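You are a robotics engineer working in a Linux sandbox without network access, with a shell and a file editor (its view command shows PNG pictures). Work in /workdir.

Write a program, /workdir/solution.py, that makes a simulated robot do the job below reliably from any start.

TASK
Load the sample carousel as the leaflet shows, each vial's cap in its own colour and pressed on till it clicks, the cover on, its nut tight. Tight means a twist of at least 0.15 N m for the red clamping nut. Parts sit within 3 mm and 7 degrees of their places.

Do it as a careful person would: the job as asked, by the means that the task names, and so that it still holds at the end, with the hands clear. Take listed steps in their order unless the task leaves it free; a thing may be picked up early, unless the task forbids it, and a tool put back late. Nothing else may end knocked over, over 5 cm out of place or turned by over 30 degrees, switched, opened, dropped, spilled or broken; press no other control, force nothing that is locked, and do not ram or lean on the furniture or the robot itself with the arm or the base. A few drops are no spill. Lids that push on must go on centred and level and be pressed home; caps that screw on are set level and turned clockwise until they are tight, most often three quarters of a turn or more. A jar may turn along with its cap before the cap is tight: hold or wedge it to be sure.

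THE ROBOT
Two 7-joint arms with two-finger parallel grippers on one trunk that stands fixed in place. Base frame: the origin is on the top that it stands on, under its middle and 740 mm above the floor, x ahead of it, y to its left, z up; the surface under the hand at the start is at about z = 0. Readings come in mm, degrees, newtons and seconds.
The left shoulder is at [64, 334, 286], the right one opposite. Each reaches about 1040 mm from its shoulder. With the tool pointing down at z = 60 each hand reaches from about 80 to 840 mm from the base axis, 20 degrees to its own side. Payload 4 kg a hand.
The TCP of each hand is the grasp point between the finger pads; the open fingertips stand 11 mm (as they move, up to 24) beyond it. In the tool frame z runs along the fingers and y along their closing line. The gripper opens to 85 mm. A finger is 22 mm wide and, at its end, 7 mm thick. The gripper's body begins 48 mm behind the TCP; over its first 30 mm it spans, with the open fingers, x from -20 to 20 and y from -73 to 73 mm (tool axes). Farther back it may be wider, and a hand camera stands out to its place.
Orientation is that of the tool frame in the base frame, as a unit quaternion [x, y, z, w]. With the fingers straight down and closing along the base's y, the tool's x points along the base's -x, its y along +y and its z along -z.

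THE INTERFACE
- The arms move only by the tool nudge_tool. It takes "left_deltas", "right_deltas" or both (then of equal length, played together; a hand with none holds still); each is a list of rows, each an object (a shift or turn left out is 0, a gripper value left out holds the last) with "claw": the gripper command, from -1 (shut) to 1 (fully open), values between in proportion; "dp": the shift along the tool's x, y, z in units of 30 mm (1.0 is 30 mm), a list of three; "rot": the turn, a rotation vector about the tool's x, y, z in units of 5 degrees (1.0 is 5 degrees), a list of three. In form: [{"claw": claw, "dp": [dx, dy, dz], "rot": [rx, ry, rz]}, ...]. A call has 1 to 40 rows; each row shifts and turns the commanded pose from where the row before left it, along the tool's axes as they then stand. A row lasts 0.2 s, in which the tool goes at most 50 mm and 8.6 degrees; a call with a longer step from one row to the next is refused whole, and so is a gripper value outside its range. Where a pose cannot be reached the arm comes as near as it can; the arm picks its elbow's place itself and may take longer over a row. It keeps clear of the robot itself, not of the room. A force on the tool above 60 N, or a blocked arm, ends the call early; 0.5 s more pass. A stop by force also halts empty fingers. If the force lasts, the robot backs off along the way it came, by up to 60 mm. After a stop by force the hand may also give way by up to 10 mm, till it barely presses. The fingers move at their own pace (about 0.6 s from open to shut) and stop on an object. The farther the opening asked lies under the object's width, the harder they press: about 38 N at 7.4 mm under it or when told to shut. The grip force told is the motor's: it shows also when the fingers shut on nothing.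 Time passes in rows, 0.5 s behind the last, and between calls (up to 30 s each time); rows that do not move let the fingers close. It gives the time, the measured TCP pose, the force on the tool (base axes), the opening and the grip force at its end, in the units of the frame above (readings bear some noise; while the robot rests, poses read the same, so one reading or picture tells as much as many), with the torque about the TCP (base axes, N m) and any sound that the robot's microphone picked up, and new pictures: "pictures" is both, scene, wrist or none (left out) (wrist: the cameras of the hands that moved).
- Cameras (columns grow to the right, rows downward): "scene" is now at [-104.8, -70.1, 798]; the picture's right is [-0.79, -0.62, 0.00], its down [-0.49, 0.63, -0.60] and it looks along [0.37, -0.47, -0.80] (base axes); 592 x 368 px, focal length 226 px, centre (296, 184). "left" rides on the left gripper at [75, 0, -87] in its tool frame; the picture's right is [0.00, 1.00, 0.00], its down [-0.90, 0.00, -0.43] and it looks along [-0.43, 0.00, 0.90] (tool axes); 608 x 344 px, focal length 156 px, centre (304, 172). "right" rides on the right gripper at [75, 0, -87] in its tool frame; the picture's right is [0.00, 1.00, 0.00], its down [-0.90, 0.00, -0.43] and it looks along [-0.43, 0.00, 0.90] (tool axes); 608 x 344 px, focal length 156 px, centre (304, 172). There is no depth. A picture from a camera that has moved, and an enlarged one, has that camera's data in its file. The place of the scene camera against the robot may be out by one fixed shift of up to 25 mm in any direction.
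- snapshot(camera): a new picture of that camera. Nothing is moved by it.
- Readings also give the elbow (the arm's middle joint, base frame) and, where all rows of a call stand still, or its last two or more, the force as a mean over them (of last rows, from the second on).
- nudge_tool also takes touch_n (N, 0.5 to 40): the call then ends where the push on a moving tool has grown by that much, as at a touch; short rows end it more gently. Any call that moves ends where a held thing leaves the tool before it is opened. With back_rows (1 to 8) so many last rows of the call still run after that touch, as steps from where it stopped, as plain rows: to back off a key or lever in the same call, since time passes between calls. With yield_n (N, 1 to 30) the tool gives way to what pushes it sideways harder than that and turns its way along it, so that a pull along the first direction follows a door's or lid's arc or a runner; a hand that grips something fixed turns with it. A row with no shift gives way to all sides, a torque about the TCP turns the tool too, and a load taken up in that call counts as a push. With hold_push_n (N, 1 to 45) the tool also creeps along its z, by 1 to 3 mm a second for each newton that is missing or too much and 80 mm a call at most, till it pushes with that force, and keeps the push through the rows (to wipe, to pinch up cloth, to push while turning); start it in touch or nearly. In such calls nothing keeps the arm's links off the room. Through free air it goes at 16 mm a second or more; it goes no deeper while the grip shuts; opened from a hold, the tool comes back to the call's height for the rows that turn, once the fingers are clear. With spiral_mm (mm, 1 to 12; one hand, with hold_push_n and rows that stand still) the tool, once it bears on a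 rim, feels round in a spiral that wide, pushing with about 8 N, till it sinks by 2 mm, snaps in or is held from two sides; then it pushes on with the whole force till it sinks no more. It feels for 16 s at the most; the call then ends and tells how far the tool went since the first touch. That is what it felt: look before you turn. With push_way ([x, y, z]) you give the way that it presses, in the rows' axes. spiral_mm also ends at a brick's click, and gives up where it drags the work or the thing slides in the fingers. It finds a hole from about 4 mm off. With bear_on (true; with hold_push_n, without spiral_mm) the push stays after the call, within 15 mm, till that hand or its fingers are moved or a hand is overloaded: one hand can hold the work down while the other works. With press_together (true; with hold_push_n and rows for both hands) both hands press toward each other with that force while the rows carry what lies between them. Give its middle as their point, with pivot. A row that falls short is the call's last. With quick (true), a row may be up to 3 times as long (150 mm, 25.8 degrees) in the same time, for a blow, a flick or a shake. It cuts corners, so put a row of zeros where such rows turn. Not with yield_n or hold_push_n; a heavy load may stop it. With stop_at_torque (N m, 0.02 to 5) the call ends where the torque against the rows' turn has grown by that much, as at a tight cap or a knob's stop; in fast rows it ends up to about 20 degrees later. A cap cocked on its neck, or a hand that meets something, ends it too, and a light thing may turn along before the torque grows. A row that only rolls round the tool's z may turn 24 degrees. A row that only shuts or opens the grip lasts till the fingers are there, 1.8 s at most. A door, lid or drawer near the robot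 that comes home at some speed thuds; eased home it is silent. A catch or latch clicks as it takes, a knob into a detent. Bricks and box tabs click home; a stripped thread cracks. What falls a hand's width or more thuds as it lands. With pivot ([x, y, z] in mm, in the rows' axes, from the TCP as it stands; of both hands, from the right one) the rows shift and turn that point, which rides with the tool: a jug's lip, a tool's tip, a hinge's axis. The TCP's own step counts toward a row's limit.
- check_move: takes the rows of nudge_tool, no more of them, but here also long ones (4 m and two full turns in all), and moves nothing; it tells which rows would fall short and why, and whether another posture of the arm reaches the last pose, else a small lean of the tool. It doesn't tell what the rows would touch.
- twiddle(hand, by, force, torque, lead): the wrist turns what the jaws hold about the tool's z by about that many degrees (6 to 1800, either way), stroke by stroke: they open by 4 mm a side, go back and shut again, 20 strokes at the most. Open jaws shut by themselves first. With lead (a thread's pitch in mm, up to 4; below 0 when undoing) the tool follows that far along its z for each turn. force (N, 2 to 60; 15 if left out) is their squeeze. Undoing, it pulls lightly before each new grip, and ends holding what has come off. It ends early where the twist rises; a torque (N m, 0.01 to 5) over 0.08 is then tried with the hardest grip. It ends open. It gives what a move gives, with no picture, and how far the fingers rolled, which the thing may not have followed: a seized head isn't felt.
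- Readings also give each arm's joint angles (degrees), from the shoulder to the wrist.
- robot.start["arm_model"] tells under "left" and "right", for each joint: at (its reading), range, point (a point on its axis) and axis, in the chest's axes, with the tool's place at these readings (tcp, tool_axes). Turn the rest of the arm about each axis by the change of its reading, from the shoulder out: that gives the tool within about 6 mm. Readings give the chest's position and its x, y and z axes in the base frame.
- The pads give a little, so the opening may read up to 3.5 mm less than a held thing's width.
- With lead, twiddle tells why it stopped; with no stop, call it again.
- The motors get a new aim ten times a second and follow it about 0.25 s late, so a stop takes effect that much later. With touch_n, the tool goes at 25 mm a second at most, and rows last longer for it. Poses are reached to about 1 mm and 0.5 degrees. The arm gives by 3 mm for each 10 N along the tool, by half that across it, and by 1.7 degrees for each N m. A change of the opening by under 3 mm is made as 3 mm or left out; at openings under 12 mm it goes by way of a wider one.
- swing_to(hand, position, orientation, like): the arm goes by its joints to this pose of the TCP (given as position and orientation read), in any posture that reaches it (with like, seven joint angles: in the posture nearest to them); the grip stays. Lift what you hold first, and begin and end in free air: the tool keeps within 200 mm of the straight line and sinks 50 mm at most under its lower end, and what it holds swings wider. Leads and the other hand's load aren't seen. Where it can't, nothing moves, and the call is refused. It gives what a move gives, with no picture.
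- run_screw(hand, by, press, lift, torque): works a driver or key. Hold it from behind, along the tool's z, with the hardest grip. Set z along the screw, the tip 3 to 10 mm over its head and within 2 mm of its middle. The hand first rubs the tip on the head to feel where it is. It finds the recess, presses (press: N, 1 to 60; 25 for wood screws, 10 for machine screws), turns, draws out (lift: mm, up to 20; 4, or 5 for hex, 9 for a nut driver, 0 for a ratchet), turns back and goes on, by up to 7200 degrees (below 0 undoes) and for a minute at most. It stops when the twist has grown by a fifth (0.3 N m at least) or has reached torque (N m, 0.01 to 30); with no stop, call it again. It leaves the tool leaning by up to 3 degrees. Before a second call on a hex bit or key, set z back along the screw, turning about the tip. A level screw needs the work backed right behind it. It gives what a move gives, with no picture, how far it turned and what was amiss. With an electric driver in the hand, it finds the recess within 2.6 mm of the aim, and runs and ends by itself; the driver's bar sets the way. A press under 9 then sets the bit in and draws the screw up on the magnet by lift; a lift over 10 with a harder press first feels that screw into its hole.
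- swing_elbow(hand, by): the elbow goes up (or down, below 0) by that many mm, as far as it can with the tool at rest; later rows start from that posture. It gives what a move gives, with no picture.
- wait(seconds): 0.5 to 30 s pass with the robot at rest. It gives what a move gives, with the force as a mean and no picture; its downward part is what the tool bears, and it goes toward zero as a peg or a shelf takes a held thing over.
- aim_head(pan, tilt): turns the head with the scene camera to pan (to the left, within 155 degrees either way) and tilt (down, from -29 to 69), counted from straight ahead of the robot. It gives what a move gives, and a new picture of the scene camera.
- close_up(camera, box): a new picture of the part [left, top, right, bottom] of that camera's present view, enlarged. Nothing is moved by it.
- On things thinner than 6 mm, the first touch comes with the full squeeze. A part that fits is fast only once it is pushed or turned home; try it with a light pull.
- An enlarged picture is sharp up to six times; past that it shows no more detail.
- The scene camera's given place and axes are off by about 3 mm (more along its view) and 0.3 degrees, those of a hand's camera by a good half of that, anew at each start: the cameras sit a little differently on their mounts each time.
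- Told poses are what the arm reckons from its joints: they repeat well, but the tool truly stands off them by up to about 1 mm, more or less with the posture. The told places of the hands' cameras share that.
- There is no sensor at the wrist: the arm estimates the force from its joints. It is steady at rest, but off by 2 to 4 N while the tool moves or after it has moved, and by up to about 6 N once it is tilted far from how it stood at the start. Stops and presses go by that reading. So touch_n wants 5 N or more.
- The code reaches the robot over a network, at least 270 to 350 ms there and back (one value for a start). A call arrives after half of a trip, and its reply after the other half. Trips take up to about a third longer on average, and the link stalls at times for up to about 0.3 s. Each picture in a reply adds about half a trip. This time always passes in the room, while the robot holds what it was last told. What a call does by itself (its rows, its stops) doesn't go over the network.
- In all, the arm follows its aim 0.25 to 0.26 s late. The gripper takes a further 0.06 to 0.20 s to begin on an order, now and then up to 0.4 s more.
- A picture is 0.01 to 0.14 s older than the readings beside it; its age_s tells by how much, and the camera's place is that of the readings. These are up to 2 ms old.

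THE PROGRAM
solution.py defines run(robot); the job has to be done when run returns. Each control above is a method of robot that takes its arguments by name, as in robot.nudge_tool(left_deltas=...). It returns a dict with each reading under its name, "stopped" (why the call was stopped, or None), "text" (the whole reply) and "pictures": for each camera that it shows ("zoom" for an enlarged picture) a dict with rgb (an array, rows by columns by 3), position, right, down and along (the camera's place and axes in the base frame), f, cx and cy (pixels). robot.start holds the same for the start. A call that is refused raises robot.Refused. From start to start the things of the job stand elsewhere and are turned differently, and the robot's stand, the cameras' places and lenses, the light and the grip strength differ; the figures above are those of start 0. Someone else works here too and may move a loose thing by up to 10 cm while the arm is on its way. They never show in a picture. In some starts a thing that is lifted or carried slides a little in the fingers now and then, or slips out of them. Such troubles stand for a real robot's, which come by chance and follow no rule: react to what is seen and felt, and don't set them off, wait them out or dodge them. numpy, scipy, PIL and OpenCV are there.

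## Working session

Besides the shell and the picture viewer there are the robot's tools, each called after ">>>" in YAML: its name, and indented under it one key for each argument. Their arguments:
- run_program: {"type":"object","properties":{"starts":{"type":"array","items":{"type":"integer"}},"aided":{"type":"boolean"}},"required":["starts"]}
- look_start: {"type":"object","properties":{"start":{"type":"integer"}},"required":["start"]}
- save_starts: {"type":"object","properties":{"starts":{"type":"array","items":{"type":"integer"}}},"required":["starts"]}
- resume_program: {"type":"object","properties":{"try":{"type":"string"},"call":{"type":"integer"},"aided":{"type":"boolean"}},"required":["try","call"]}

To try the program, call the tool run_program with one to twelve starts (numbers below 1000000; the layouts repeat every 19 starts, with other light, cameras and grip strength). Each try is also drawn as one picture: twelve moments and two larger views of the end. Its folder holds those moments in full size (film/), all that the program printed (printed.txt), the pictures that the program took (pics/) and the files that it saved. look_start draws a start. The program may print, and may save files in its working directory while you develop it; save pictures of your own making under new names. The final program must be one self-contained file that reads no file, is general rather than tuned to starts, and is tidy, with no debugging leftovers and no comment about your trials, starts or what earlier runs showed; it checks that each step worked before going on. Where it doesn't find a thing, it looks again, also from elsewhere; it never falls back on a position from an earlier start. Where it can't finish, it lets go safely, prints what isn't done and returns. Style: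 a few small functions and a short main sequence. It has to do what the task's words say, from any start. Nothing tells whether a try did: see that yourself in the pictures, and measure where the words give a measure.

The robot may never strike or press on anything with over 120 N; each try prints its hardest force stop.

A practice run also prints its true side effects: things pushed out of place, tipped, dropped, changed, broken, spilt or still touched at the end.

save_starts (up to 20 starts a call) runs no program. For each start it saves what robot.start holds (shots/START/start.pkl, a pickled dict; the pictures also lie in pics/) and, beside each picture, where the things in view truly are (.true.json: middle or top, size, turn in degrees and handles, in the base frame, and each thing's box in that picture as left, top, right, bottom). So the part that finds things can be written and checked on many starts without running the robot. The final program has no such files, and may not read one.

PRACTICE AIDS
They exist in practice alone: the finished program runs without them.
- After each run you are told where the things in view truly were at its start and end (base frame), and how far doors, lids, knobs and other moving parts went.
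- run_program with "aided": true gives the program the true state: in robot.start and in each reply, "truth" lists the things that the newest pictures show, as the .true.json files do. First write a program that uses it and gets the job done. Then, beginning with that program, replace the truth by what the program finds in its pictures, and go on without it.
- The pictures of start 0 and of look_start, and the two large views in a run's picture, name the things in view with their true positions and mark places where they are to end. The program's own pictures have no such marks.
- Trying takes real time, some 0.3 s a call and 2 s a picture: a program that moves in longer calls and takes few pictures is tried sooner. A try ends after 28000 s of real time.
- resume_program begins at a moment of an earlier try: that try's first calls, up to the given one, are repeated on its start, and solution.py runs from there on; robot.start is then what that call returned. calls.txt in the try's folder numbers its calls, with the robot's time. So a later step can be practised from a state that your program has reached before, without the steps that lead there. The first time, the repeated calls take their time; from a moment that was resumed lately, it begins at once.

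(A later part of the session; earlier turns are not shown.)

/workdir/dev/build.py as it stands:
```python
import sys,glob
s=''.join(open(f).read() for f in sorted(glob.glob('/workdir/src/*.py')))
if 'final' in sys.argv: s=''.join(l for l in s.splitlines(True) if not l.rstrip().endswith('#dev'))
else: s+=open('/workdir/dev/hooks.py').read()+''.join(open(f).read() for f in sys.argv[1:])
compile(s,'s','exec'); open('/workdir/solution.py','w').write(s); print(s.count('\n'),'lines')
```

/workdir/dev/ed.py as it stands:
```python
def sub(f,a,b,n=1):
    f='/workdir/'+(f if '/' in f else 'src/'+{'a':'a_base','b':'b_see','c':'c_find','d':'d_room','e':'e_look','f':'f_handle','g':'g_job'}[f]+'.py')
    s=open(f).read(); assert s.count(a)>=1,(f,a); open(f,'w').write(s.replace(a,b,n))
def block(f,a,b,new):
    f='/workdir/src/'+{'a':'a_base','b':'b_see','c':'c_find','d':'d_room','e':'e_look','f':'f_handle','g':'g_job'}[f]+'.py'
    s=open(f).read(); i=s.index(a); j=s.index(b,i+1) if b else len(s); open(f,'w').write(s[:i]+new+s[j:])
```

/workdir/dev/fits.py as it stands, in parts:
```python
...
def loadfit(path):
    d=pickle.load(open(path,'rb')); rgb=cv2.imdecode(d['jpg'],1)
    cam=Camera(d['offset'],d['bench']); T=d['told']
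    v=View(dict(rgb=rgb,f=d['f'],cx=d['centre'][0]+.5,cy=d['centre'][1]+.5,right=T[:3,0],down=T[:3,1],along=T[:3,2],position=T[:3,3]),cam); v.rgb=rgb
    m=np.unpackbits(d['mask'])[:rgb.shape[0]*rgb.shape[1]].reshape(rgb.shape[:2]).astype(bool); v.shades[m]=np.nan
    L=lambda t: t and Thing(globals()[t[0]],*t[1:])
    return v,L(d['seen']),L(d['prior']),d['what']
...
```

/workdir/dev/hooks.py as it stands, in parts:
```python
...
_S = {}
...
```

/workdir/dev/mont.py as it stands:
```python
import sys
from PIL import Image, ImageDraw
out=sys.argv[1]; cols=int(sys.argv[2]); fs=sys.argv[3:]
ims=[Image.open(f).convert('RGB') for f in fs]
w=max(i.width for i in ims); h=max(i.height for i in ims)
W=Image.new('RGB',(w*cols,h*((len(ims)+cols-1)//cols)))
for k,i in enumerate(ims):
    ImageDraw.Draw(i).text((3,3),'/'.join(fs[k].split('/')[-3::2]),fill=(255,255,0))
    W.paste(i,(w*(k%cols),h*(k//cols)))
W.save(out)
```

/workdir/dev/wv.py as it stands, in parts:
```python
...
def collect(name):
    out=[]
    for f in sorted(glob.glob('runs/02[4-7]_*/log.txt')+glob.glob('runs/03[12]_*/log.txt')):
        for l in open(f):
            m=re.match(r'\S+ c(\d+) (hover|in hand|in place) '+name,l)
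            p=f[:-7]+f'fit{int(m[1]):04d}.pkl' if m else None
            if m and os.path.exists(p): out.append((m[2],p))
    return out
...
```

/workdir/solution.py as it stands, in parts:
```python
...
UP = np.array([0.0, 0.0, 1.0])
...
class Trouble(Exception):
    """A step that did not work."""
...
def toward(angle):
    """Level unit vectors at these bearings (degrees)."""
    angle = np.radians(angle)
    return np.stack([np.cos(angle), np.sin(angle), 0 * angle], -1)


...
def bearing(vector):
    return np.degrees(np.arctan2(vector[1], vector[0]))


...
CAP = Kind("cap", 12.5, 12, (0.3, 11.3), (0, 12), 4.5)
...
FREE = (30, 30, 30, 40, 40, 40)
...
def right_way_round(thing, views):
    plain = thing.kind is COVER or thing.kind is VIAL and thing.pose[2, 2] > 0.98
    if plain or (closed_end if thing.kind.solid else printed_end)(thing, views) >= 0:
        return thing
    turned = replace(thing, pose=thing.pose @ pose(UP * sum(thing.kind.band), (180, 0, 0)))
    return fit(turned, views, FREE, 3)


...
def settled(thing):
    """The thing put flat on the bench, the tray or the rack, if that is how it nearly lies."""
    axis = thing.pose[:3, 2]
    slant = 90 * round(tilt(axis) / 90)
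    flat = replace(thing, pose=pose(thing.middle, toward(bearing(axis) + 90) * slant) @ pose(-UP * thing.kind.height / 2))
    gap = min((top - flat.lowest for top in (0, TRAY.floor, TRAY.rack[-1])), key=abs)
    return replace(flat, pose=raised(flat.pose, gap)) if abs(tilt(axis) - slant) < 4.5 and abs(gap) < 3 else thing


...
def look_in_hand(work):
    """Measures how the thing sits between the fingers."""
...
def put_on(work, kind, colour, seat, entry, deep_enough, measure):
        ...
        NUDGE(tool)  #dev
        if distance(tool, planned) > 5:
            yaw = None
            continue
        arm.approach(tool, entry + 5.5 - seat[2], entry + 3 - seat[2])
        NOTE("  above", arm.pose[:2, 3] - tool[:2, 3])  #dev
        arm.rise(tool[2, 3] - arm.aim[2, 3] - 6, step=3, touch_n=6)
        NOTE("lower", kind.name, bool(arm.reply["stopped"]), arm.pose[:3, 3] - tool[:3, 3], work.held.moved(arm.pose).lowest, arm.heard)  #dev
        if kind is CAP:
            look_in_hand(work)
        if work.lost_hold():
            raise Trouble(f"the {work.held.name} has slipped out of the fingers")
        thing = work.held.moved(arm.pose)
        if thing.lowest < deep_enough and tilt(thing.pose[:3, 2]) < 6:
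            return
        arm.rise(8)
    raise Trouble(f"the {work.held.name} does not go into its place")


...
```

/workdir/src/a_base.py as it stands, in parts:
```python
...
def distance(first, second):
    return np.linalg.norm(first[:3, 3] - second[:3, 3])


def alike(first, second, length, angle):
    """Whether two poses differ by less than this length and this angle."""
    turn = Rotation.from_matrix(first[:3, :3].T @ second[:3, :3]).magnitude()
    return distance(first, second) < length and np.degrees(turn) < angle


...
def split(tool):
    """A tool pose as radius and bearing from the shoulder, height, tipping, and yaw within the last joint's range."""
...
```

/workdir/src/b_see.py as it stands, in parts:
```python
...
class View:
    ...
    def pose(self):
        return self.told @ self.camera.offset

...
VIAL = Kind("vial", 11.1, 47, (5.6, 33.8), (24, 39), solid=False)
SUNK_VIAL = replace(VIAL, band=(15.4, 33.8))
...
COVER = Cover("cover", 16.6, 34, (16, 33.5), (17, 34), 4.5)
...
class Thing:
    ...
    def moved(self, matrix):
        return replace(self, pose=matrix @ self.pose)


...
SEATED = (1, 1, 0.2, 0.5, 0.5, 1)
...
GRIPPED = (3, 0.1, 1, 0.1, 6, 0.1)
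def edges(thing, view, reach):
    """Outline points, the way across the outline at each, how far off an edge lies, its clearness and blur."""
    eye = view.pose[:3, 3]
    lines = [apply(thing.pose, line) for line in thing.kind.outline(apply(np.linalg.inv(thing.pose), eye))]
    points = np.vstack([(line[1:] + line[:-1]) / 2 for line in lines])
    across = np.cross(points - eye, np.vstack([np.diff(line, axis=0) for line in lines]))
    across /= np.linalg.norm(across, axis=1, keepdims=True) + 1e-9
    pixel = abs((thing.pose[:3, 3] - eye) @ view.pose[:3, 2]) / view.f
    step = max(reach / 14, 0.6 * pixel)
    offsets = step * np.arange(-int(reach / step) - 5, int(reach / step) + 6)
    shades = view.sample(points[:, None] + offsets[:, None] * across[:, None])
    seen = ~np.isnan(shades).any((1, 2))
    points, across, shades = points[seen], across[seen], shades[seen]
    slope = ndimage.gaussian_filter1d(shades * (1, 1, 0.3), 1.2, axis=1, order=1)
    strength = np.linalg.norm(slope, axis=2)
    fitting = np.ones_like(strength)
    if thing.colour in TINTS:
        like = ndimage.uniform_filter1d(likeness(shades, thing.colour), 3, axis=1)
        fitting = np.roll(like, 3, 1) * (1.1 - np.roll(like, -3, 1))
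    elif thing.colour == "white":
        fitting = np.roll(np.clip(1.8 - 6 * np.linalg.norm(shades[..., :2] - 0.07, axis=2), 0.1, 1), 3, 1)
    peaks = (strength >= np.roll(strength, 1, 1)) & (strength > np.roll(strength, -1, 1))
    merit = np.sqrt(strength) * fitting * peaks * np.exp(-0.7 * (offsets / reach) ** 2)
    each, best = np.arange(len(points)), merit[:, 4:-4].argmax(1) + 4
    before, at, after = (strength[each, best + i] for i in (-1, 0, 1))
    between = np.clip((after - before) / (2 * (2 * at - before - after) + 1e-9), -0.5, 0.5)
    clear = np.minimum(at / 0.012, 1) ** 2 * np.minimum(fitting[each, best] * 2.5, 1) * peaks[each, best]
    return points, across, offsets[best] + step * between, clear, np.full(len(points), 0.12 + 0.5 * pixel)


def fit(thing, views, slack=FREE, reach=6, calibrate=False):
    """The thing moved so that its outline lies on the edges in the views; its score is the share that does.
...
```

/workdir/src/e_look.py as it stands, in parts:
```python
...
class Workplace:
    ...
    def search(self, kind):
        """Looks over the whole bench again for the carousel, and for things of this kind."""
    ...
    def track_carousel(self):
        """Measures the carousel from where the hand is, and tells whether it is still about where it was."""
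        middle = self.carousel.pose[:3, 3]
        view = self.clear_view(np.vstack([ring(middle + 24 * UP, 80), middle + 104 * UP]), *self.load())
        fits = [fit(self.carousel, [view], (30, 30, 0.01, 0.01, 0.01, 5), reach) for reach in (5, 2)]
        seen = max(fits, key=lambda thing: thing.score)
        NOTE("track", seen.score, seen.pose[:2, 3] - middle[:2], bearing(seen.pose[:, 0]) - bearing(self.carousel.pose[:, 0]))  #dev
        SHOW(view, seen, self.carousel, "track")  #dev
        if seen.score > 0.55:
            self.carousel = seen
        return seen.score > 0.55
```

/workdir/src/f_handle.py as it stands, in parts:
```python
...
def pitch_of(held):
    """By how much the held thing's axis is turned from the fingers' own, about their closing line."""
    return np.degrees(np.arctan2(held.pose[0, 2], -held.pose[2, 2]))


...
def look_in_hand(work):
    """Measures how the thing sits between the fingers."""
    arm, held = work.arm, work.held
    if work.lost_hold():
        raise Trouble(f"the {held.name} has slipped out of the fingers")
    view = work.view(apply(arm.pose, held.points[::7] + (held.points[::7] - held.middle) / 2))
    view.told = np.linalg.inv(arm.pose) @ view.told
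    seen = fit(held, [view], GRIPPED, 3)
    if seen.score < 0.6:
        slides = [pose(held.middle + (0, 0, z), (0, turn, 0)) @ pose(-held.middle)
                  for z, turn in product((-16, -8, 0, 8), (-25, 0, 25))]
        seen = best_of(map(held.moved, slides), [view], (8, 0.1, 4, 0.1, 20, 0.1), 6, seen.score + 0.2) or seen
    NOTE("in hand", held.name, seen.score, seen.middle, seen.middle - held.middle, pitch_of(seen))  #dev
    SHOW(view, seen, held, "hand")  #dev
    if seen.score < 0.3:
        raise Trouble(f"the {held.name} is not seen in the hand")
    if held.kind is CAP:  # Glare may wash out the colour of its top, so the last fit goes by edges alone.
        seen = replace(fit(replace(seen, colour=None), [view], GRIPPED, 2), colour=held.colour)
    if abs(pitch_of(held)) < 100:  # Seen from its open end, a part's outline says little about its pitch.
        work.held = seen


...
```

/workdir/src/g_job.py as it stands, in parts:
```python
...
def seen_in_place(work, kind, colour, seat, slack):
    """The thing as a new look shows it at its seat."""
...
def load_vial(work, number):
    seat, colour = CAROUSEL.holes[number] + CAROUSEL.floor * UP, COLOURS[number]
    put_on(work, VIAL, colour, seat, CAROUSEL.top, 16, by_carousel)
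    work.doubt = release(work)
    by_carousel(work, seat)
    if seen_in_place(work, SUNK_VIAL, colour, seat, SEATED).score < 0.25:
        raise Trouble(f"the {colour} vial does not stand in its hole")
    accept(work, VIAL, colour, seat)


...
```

```bash
cd /workdir; cat > /tmp/e.py <<'E'
exec(open('/workdir/dev/ed.py').read())
sub('b','''    each, best = np.arange(len(points))''','''    if thing.name == "white vial":  # Its print has stronger edges than its label, but the warm tint goes on across them.
        warmth = ndimage.uniform_filter1d(shades[..., 0] - shades[..., 1], 3, axis=1)
        merit *= np.clip(np.roll(warmth, 3, 1) - np.roll(warmth, -3, 1), 0.03, 0.08)
    each, best = np.arange(len(points))''')
E
python /tmp/e.py; cat > dev/t2.py <<'E'
exec(open('/workdir/dev/wv.py').read().split("if __name__")[0])
import warnings; warnings.simplefilter('ignore')
for name in ['white vial','blue vial','orange vial','green vial','white cap','blue cap','orange cap','green cap','nut','cover'][int(sys.argv[1])::2]:
    C=[p for k,p in collect(name) if k=='in hand' and '031_' not in p][-70:]; R=[]
    for p in C:
        v,seen,prior,_=loadfit(p)
        t=fit(prior,[v],GRIPPED,3); sl=[pose(prior.middle+(0,0,z),(0,turn,0))@pose(-prior.middle) for z,turn in product((-16,-8,0,8),(-25,0,25))]
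        far=[f.score for f in (fit(prior.moved(s),[v],(8,.1,4,.1,20,.1),6) for s in sl) if not alike(f.pose,t.pose,3,8)]
        R.append((t.score,max(far,default=0),max(far,default=0)-t.score,pitch_of(t)-pitch_of(prior)))
    print(name,len(R),*[np.percentile(c,[0,5,50,95,100]).round(2) for c in np.array(R).T])
E
export OMP_NUM_THREADS=1; python dev/t2.py 1 > /tmp/a & python dev/t2.py 0; wait; cat /tmp/a
```

```text
white vial 70 [0.6  0.65 0.76 0.83 0.85] [0.74 0.76 0.84 0.9  0.92] [-0.1  -0.02  0.08  0.19  0.28] [-5.47 -5.22 -0.15  3.91  5.39]
orange vial 70 [0.72 0.74 0.82 0.9  0.94] [0.63 0.65 0.79 0.88 0.91] [-0.23 -0.2  -0.04  0.07  0.15] [-1.31 -0.79  0.62  1.19  1.45]
white cap 70 [0.77 0.78 0.88 0.93 0.96] [0.52 0.57 0.66 0.75 0.78] [-0.35 -0.33 -0.23 -0.07  0.  ] [-5.69 -1.14 -0.15  0.58  4.42]
orange cap 70 [0.74 0.77 0.89 0.98 1.  ] [0.12 0.16 0.32 0.62 0.77] [-0.78 -0.75 -0.57 -0.24 -0.11] [-2.59 -1.15 -0.34  0.52  8.41]
nut 70 [0.48 0.69 0.8  0.9  0.96] [0.6  0.71 0.85 0.94 0.97] [-0.1  -0.08  0.04  0.13  0.14] [-5.93 -2.92  0.21  4.06  6.03]
blue vial 70 [0.67 0.72 0.8  0.88 0.93] [0.48 0.63 0.73 0.82 0.86] [-0.42 -0.18 -0.07  0.04  0.08] [-2.24 -1.08 -0.01  1.06  1.35]
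green vial 70 [0.67 0.74 0.82 0.88 0.92] [0.42 0.52 0.69 0.86 0.92] [-0.4  -0.33 -0.15  0.06  0.11] [-1.89 -0.83 -0.03  1.13  1.32]
blue cap 70 [0.74 0.75 0.89 0.95 1.  ] [0.15 0.17 0.34 0.49 0.66] [-0.79 -0.76 -0.56 -0.29 -0.23] [-6.67 -0.89 -0.12  0.44  0.89]
green cap 70 [0.59 0.74 0.88 0.96 0.98] [0.15 0.18 0.41 0.66 0.89] [-0.8  -0.71 -0.45 -0.21 -0.09] [-1.16 -0.64 -0.04  0.6   3.26]
cover 70 [0.87 0.88 0.91 0.95 0.96] [0.54 0.63 0.7  0.78 0.78] [-0.34 -0.3  -0.21 -0.14 -0.1 ] [-0.79 -0.61 -0.19  0.15  0.3 ]
```

```bash
cd /workdir; cat > /tmp/e.py <<'E'
exec(open('/workdir/dev/ed.py').read())
sub('f','''    if seen.score < 0.6:
        slides''','''    if seen.score < 0.5:
        slides''')
sub('g','''    if seen_in_place(work, SUNK_VIAL, colour, seat, SEATED).score < 0.25:
''','''    vial = seen_in_place(work, SUNK_VIAL, colour, seat, SEATED)
    if vial.score < 0.4 or distance(vial.pose, work.carousel.pose @ pose(seat)) > 1.5:
''')
E
python /tmp/e.py; grep -n -B6 -A14 "TROUBLE" runs/032_start97/log.txt | cut -c1-220; grep -n -B3 -A3 -E "track 0.[0-5]" runs/032_start9[23]/log.txt | cut -c1-200
cat > dev/r.py <<'E'
_S['resume']='/workdir/runs/032_start96/state0075.pkl'
_RES=RESUME
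def RESUME(work,steps):
    first=steps[1]; _RES(work,steps); steps.insert(0,first); del steps[2:]
    work.doubt=work.loaded.pop().moved(work.carousel.pose); work.doubt=replace(work.doubt,kind=VIAL)
E
python dev/build.py dev/r.py
```

```text
109-424s c233 press None snap 44.95 [-4.20 2.20 19.10]
110-429s c237 in place white cap 0.91 (-0.6 0.0 1.1) 0.43
111-429s c237 ===== cap_vial 1
112-429s c237 choose 0.81 5 (289.0 7.2 -258.5 0.0 -0.0 -0.0 180.0) 0
113-439s c242 hover blue cap (344.7 -298.6 6.0) 0.00 0.97 (0.3 -0.2 0.0)
114-445s c244 gripped 0.00 22.00 (0.5 0.7 -0.1)
115:445s c244 TROUBLE the blue cap is not rightly between the fingers
116-445s c244 ===== cap_vial 1
117-490s c267 search cap (536.1 -578.0) 0.94 (377.3 -448.9) 0.77
118-506s c273 examine (344.7 -298.6 0.0) [[blue cap (327.5 -206.6 6.0) 0.00 1.00]]
119-524s c279 examine (377.2 -381.0 -0.0) [[orange cap (341.9 -451.9 12.0) 0.00 0.96] [orange cap (305.9 -400.4 12.0) 0.00 0.88]]
120-548s c285 examine (445.2 -448.8 -0.0) []
121-562s c291 examine (377.4 -516.8 0.0) [[orange cap (372.0 -551.1 12.0) 0.00 0.98] [green cap (311.7 -483.9 12.0) 0.00 0.97] [orange cap (342.0 -451.9 12.0) 0.00 0.95]]
122-585s c297 examine (309.4 -449.0 0.0) [[green cap (311.6 -483.7 12.0) 0.00 0.99] [blue cap (280.4 -452.6 12.0) 0.00 0.99] [orange cap (342.0 -451.7 12.0) 0.00 0.96] [orange cap (305.8 -400.1 12.0) 0.00 0.91]]
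123-585s c297 choose 0.81 5 (298.5 25.5 -258.5 0.0 -0.0 -0.0 240.0) 0
124-601s c301 hover blue cap (327.5 -206.6 6.0) 0.00 0.97 (0.2 0.0 0.0)
125-607s c303 gripped 25.30 27.90 (-0.1 0.4 0.2)
126-608s c305 in hand blue cap 0.94 (-0.3 -0.0 21.9) (0.1 -0.0 0.2) -0.36
127-608s c305 choose 0.37 3 (572.0 -23.1 -213.0 0.2 -0.2 -0.0 48.0) 0
128-617s c309 track 0.96 (0.2 -0.1) 0.08
129-620s c311 in hand blue cap 0.94 (-0.5 -0.0 21.7) (-0.2 0.0 -0.3) -0.68
runs/032_start92/log.txt-219-733s c458 gripped 32.00 40.50 (0.1 -0.4 0.5)
runs/032_start92/log.txt-220-735s c460 in hand nut 0.81 (-7.8 0.0 20.3) (0.3 0.0 -0.6) 35.13
runs/032_start92/log.txt-221-735s c460 choose 0.06 5 (517.8 -36.0 -159.9 -33.4 10.9 0.0 72.0) 0
runs/032_start92/log.txt:222:742s c464 track 0.59 (-0.5 0.3) 0.00
runs/032_start92/log.txt-223-743s c466 in hand nut 0.80 (-7.4 0.0 20.4) (0.4 0.0 0.1) 35.87
runs/032_start92/log.txt-224-743s c467 track 0.60 (-0.0 -0.1) 0.00
runs/032_start92/log.txt-225-746s c469   above (0.5 0.1)
--
runs/032_start93/log.txt-9-144s c59 gripped 21.80 26.90 (-0.4 0.4 -0.4)
runs/032_start93/log.txt-10-145s c61 in hand white vial 0.87 (0.0 -0.0 26.1) (-0.3 -0.0 0.0) -0.32
runs/032_start93/log.txt-11-145s c61 choose 0.25 5 (537.6 -33.2 -228.9 -0.2 0.2 0.0 228.0) 0
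runs/032_start93/log.txt:12:152s c65 track 0.16 (-0.4 1.1) -0.09
runs/032_start93/log.txt-13-191s c85 search carousel (468.1 -631.1) 0.71 (378.0 -459.1) 0.72
runs/032_start93/log.txt-14-191s c85 choose 0.24 5 (510.6 -41.7 -228.9 -0.3 0.2 0.0 234.0) 0
runs/032_start93/log.txt-15-199s c88 track 1.00 (-0.1 0.3) -0.07
1466 lines
```

>>> resume_program:
  try: "032_start96"
  call: 75

```text
start 96: the program ran to its end; ended at 436 s after 127 calls; force stops 0; side effects: none; picture: runs/033_start96/film.png
truly, at the start (base frame, mm): sample carousel middle [533.0, -562.0, 50.0], turned 131.0 degrees; white vial middle [377.0, -419.0, 30.0], turned -45.0 degrees; blue vial middle [292.0, -364.0, 24.0], turned 25.0 degrees; blue vial middle [366.0, -537.0, 30.0], turned -48.0 degrees; orange vial middle [346.0, -388.0, 30.0], turned -45.0 degrees; green vial middle [472.0, -449.0, 30.0], turned -45.0 degrees; orange vial middle [327.0, -314.0, 24.0], turned 19.0 degrees; orange vial middle [441.0, -418.0, 30.0], turned -45.0 degrees; carousel cover middle [678.0, -774.0, 23.0], turned 134.0 degrees; white snap cap middle [261.0, -413.0, 6.0], turned 38.0 degrees; blue snap cap middle [281.0, -453.0, 12.0], turned 135.0 degrees; blue snap cap middle [343.0, -453.0, 12.0], turned 135.0 degrees; orange snap cap middle [267.0, -494.0, 6.0], turned 132.0 degrees; green snap cap middle [312.0, -484.0, 12.0], turned 135.0 degrees; orange snap cap middle [312.0, -422.0, 12.0], turned 135.0 degrees; orange snap cap middle [401.0, -492.0, 12.0], turned 26.0 degrees
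truly, at the end (base frame, mm): sample carousel middle [533.0, -562.0, 50.0], turned 131.0 degrees; white vial middle [568.0, -531.0, 31.0], turned -105.0 degrees; blue vial middle [531.0, -514.0, 31.0], turned -36.0 degrees; blue vial middle [366.0, -537.0, 30.0], turned -48.0 degrees; orange vial middle [346.0, -388.0, 30.0], turned -45.0 degrees; green vial middle [472.0, -449.0, 30.0], turned -45.0 degrees; orange vial middle [327.0, -314.0, 24.0], turned 19.0 degrees; orange vial middle [441.0, -418.0, 30.0], turned -45.0 degrees; carousel cover middle [678.0, -774.0, 23.0], turned 134.0 degrees; white snap cap middle [261.0, -413.0, 6.0], turned 38.0 degrees; blue snap cap middle [281.0, -453.0, 12.0], turned 135.0 degrees; blue snap cap middle [343.0, -453.0, 12.0], turned 135.0 degrees; orange snap cap middle [267.0, -494.0, 6.0], turned 132.0 degrees; green snap cap middle [312.0, -484.0, 12.0], turned 135.0 degrees; orange snap cap middle [312.0, -422.0, 12.0], turned 135.0 degrees; orange snap cap middle [401.0, -492.0, 12.0], turned 26.0 degrees
```

```bash
cd /workdir; python - <<'E'
import glob,re,collections,numpy as np
S=collections.defaultdict(list)
for f in sorted(glob.glob('runs/027_*/log.txt')+glob.glob('runs/03[12]_*/log.txt')):
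    step=''
    for l in open(f):
        if '=====' in l: step=l.split()[3]
        m=re.search(r'(c\d+) track (\S+)',l)
        if m: S[step].append((float(m[2]),f.split('/')[1],m[1]))
for k,v in S.items(): print(k,len(v),np.median([x[0] for x in v]),sorted(v)[:9])
E
cd runs; python ../dev/mont.py ../pics/m.png 3 032_start92/fit0464.jpg 032_start92/fit0467.jpg 032_start93/fit0065.jpg
```

```text
load_vial 678 0.97 [(0.16, '032_start93', 'c65'), (0.83, '031_start9', 'c309'), (0.83, '032_start103', 'c194'), (0.83, '032_start103', 'c211'), (0.84, '032_start97', 'c142'), (0.85, '032_start94', 'c172'), (0.86, '032_start103', 'c171'), (0.86, '032_start94', 'c155'), (0.86, '032_start94', 'c224')]
cap_vial 190 0.97 [(0.88, '027_start91', 'c305'), (0.89, '027_start87', 'c414'), (0.89, '032_start102', 'c334'), (0.9, '027_start83', 'c326'), (0.91, '032_start98', 'c320'), (0.92, '031_start8', 'c813'), (0.92, '032_start101', 'c388'), (0.93, '031_start9', 'c392'), (0.93, '032_start103', 'c372')]
fit_cover 72 0.9 [(0.71, '027_start78', 'c432'), (0.74, '032_start94', 'c436'), (0.75, '032_start103', 'c437'), (0.76, '027_start85', 'c550'), (0.76, '032_start92', 'c424'), (0.76, '032_start97', 'c474'), (0.77, '031_start4', 'c1210'), (0.78, '027_start80', 'c416'), (0.79, '027_start81', 'c456')]
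fit_nut 333 0.91 [(0.49, '027_start89', 'c773'), (0.51, '027_start89', 'c810'), (0.59, '032_start92', 'c464'), (0.6, '032_start92', 'c467'), (0.74, '027_start81', 'c505'), (0.74, '032_start101', 'c649'), (0.75, '032_start101', 'c627'), (0.75, '032_start101', 'c660'), (0.75, '032_start102', 'c464')]
```

View /workdir/pics/m.png

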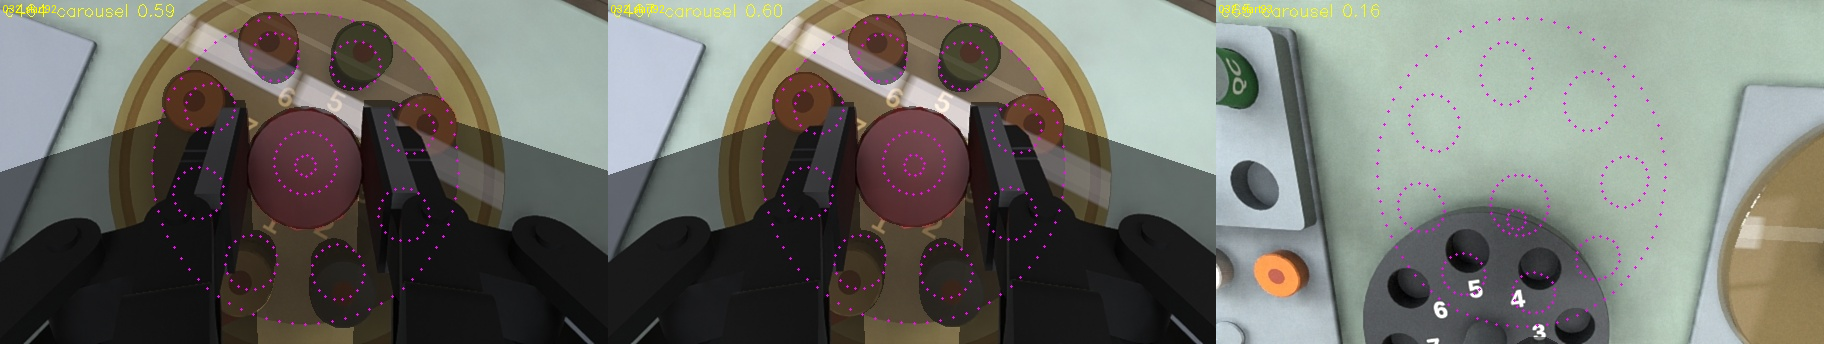

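```bash
cd /workdir; grep -h -E "search (nut|cover|carousel)" runs/0[23]*/log.txt | cut -c1-100 | head -60 | column -c 200; cat > /tmp/e.py <<'E'
exec(open('/workdir/dev/ed.py').read())
sub('e','''        if seen.score > 0.55:
            self.carousel = seen
        return seen.score > 0.55
''','''        covered = any(thing.kind is COVER for thing in self.loaded)
        there = seen.score > (0.35 if covered else 0.55)
        if there:
            self.carousel = seen
        return there
''')
E
python /tmp/e.py
```

```text
bash: column: command not found
```

```bash
cd /workdir; grep -E "search (nut|cover|carousel)" runs/0[23]*/log.txt | sed 's/runs.//; s/.log.txt:/ /' | awk '{print $1,$5,$8}' | paste -sd'|' | cut -c1-3000
```

```text
022_start0 nut 0.47|022_start3 nut 0.46|022_start5 nut 0.49|023_start5 nut 0.48|024_start1 nut 0.48|024_start10 nut 0.50|024_start12 nut 0.42|024_start2 nut 0.49|024_start4 nut 0.48|024_start6 nut 0.52|024_start8 nut 0.44|024_start9 nut 0.48|025_start57 nut 0.54|025_start60 nut 0.48|025_start62 nut 0.53|025_start63 nut 0.53|025_start64 nut 0.50|025_start68 nut 0.50|025_start68 carousel 0.51|025_start68 carousel 0.48|025_start68 carousel 0.48|025_start68 carousel 0.50|025_start68 carousel 0.51|025_start68 carousel 0.50|025_start70 nut 0.54|025_start71 nut 0.44|025_start73 nut 0.44|025_start74 nut 0.54|025_start75 nut 0.49|027_start77 nut 0.49|027_start78 nut 0.50|027_start80 nut 0.40|027_start81 nut 0.45|027_start82 nut 0.52|027_start83 nut 0.49|027_start84 nut 0.48|027_start85 nut 0.46|027_start87 nut 0.45|027_start89 nut 0.52|027_start89 carousel 0.49|027_start89 carousel 0.49|029_start79 nut 0.51|031_start1 cover 0.61|031_start1 nut 0.45|031_start1 nut 0.49|031_start1 nut 0.47|031_start1 nut 0.47|031_start1 nut 0.48|031_start1 nut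 0.46|031_start1 nut 0.47|031_start1 nut 0.46|031_start1 nut 0.47|031_start4 nut 0.47|031_start4 nut 0.48|031_start4 nut 0.49|031_start4 nut 0.49|031_start8 nut 0.43|031_start8 nut 0.45|032_start100 nut 0.50|032_start101 nut 0.47|032_start102 nut 0.50|032_start103 nut 0.40|032_start92 nut 0.46|032_start93 carousel 0.71|032_start93 nut 0.45|032_start94 nut 0.37|032_start95 nut 0.50|032_start97 nut 0.48|032_start98 nut 0.46|032_start99 nut 0.47
```

```bash
cd /workdir; cat runs/027_*/log.txt runs/03[12]_*/log.txt | grep " lower " | awk '{print $4,$5}' | sort | uniq -c; grep " lower .* False" runs/027_*/log.txt runs/03[12]_*/log.txt | cut -c1-120 | head; cat runs/027_*/log.txt runs/03[12]_*/log.txt | grep " press " | awk '{print $4,$5}' | sort | uniq -c;  cat runs/027_*/log.txt runs/03[12]_*/log.txt | grep " lower cap" | awk '{printf "%d\n",$9}' | sort -n | uniq -c;  cat runs/027_*/log.txt runs/03[12]_*/log.txt | grep -E " lower (nut|cover)" | awk '{printf "%s %d\n",$4,$9}' | sort | uniq -c
```

```text
    250 cap True
     24 cover True
     27 nut True
    232 vial True
      1 None 40.86
      1 None 44.83
    186 None snap
      1 again None
     11 45
    139 46
     40 47
      1 50
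     16 51
     23 52
      6 53
      2 54
      7 55
      5 56
     18 cover 50
      6 cover 51
      1 nut 101
      2 nut 106
      4 nut 95
     13 nut 96
      5 nut 97
      2 nut 98
```

```bash
cd /workdir; cat > /tmp/e.py <<'E'
exec(open('/workdir/dev/ed.py').read())
sub('g','''        if kind is CAP:
            look_in_hand(work)
''','''        if not arm.reply["stopped"]:
            work.doubt = work.carousel
            raise Trouble(f"the {work.held.name} has met nothing at its place")
        if kind is CAP:
            look_in_hand(work)
''')
sub('b','''                "amber"''','''         "amber"''')
sub('b','''    if thing.name == "white vial":  # Its print has stronger edges than its label, but the warm tint goes on across them.
''','''    if thing.name == "white vial":  # Its print has the stronger edges, but only the label's own end its warm tint.
''')
sub('c','''    flat = replace(thing, pose=pose(thing.middle, toward(bearing(axis) + 90) * slant) @ pose(-UP * thing.kind.height / 2))
''','''    middle = pose(thing.middle, toward(bearing(axis) + 90) * slant)
    flat = replace(thing, pose=middle @ pose(-UP * thing.kind.height / 2))
''')
sub('c','''    turned = replace(thing, pose=thing.pose @ pose(UP * sum(thing.kind.band), (180, 0, 0)))
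    return fit(turned, views, FREE, 3)
''','''    return fit(replace(thing, pose=thing.pose @ pose(UP * sum(thing.kind.band), (180, 0, 0))), views, FREE, 3)
''')
E
python /tmp/e.py; python dev/build.py final; awk 'length>120{print FILENAME": "FNR": "length}' solution.py; python -m pyflakes solution.py 2>&1 | head; OMP_NUM_THREADS=1 python dev/evalfind.py; python dev/build.py
```

```text
1378 lines
python3.13: No module named pyflakes
53 off white cap [374.0, -484.0, 12.0] tilt 0 [-0.5 -0.1 -0.1] 5 0.76
 53 FALSE orange vial [ 439. -481.   29.] 0 0.54
2 lines; time 31.0
vial 56 median [-0.13  0.14 -0.52  0.11  0.75] mad*1.5 [0.44 0.42 0.03 0.17 0.06]
cap 56 median [-0.11  0.    0.    0.    0.98] mad*1.5 [0.45 0.32 0.   0.   0.01]
1466 lines
```

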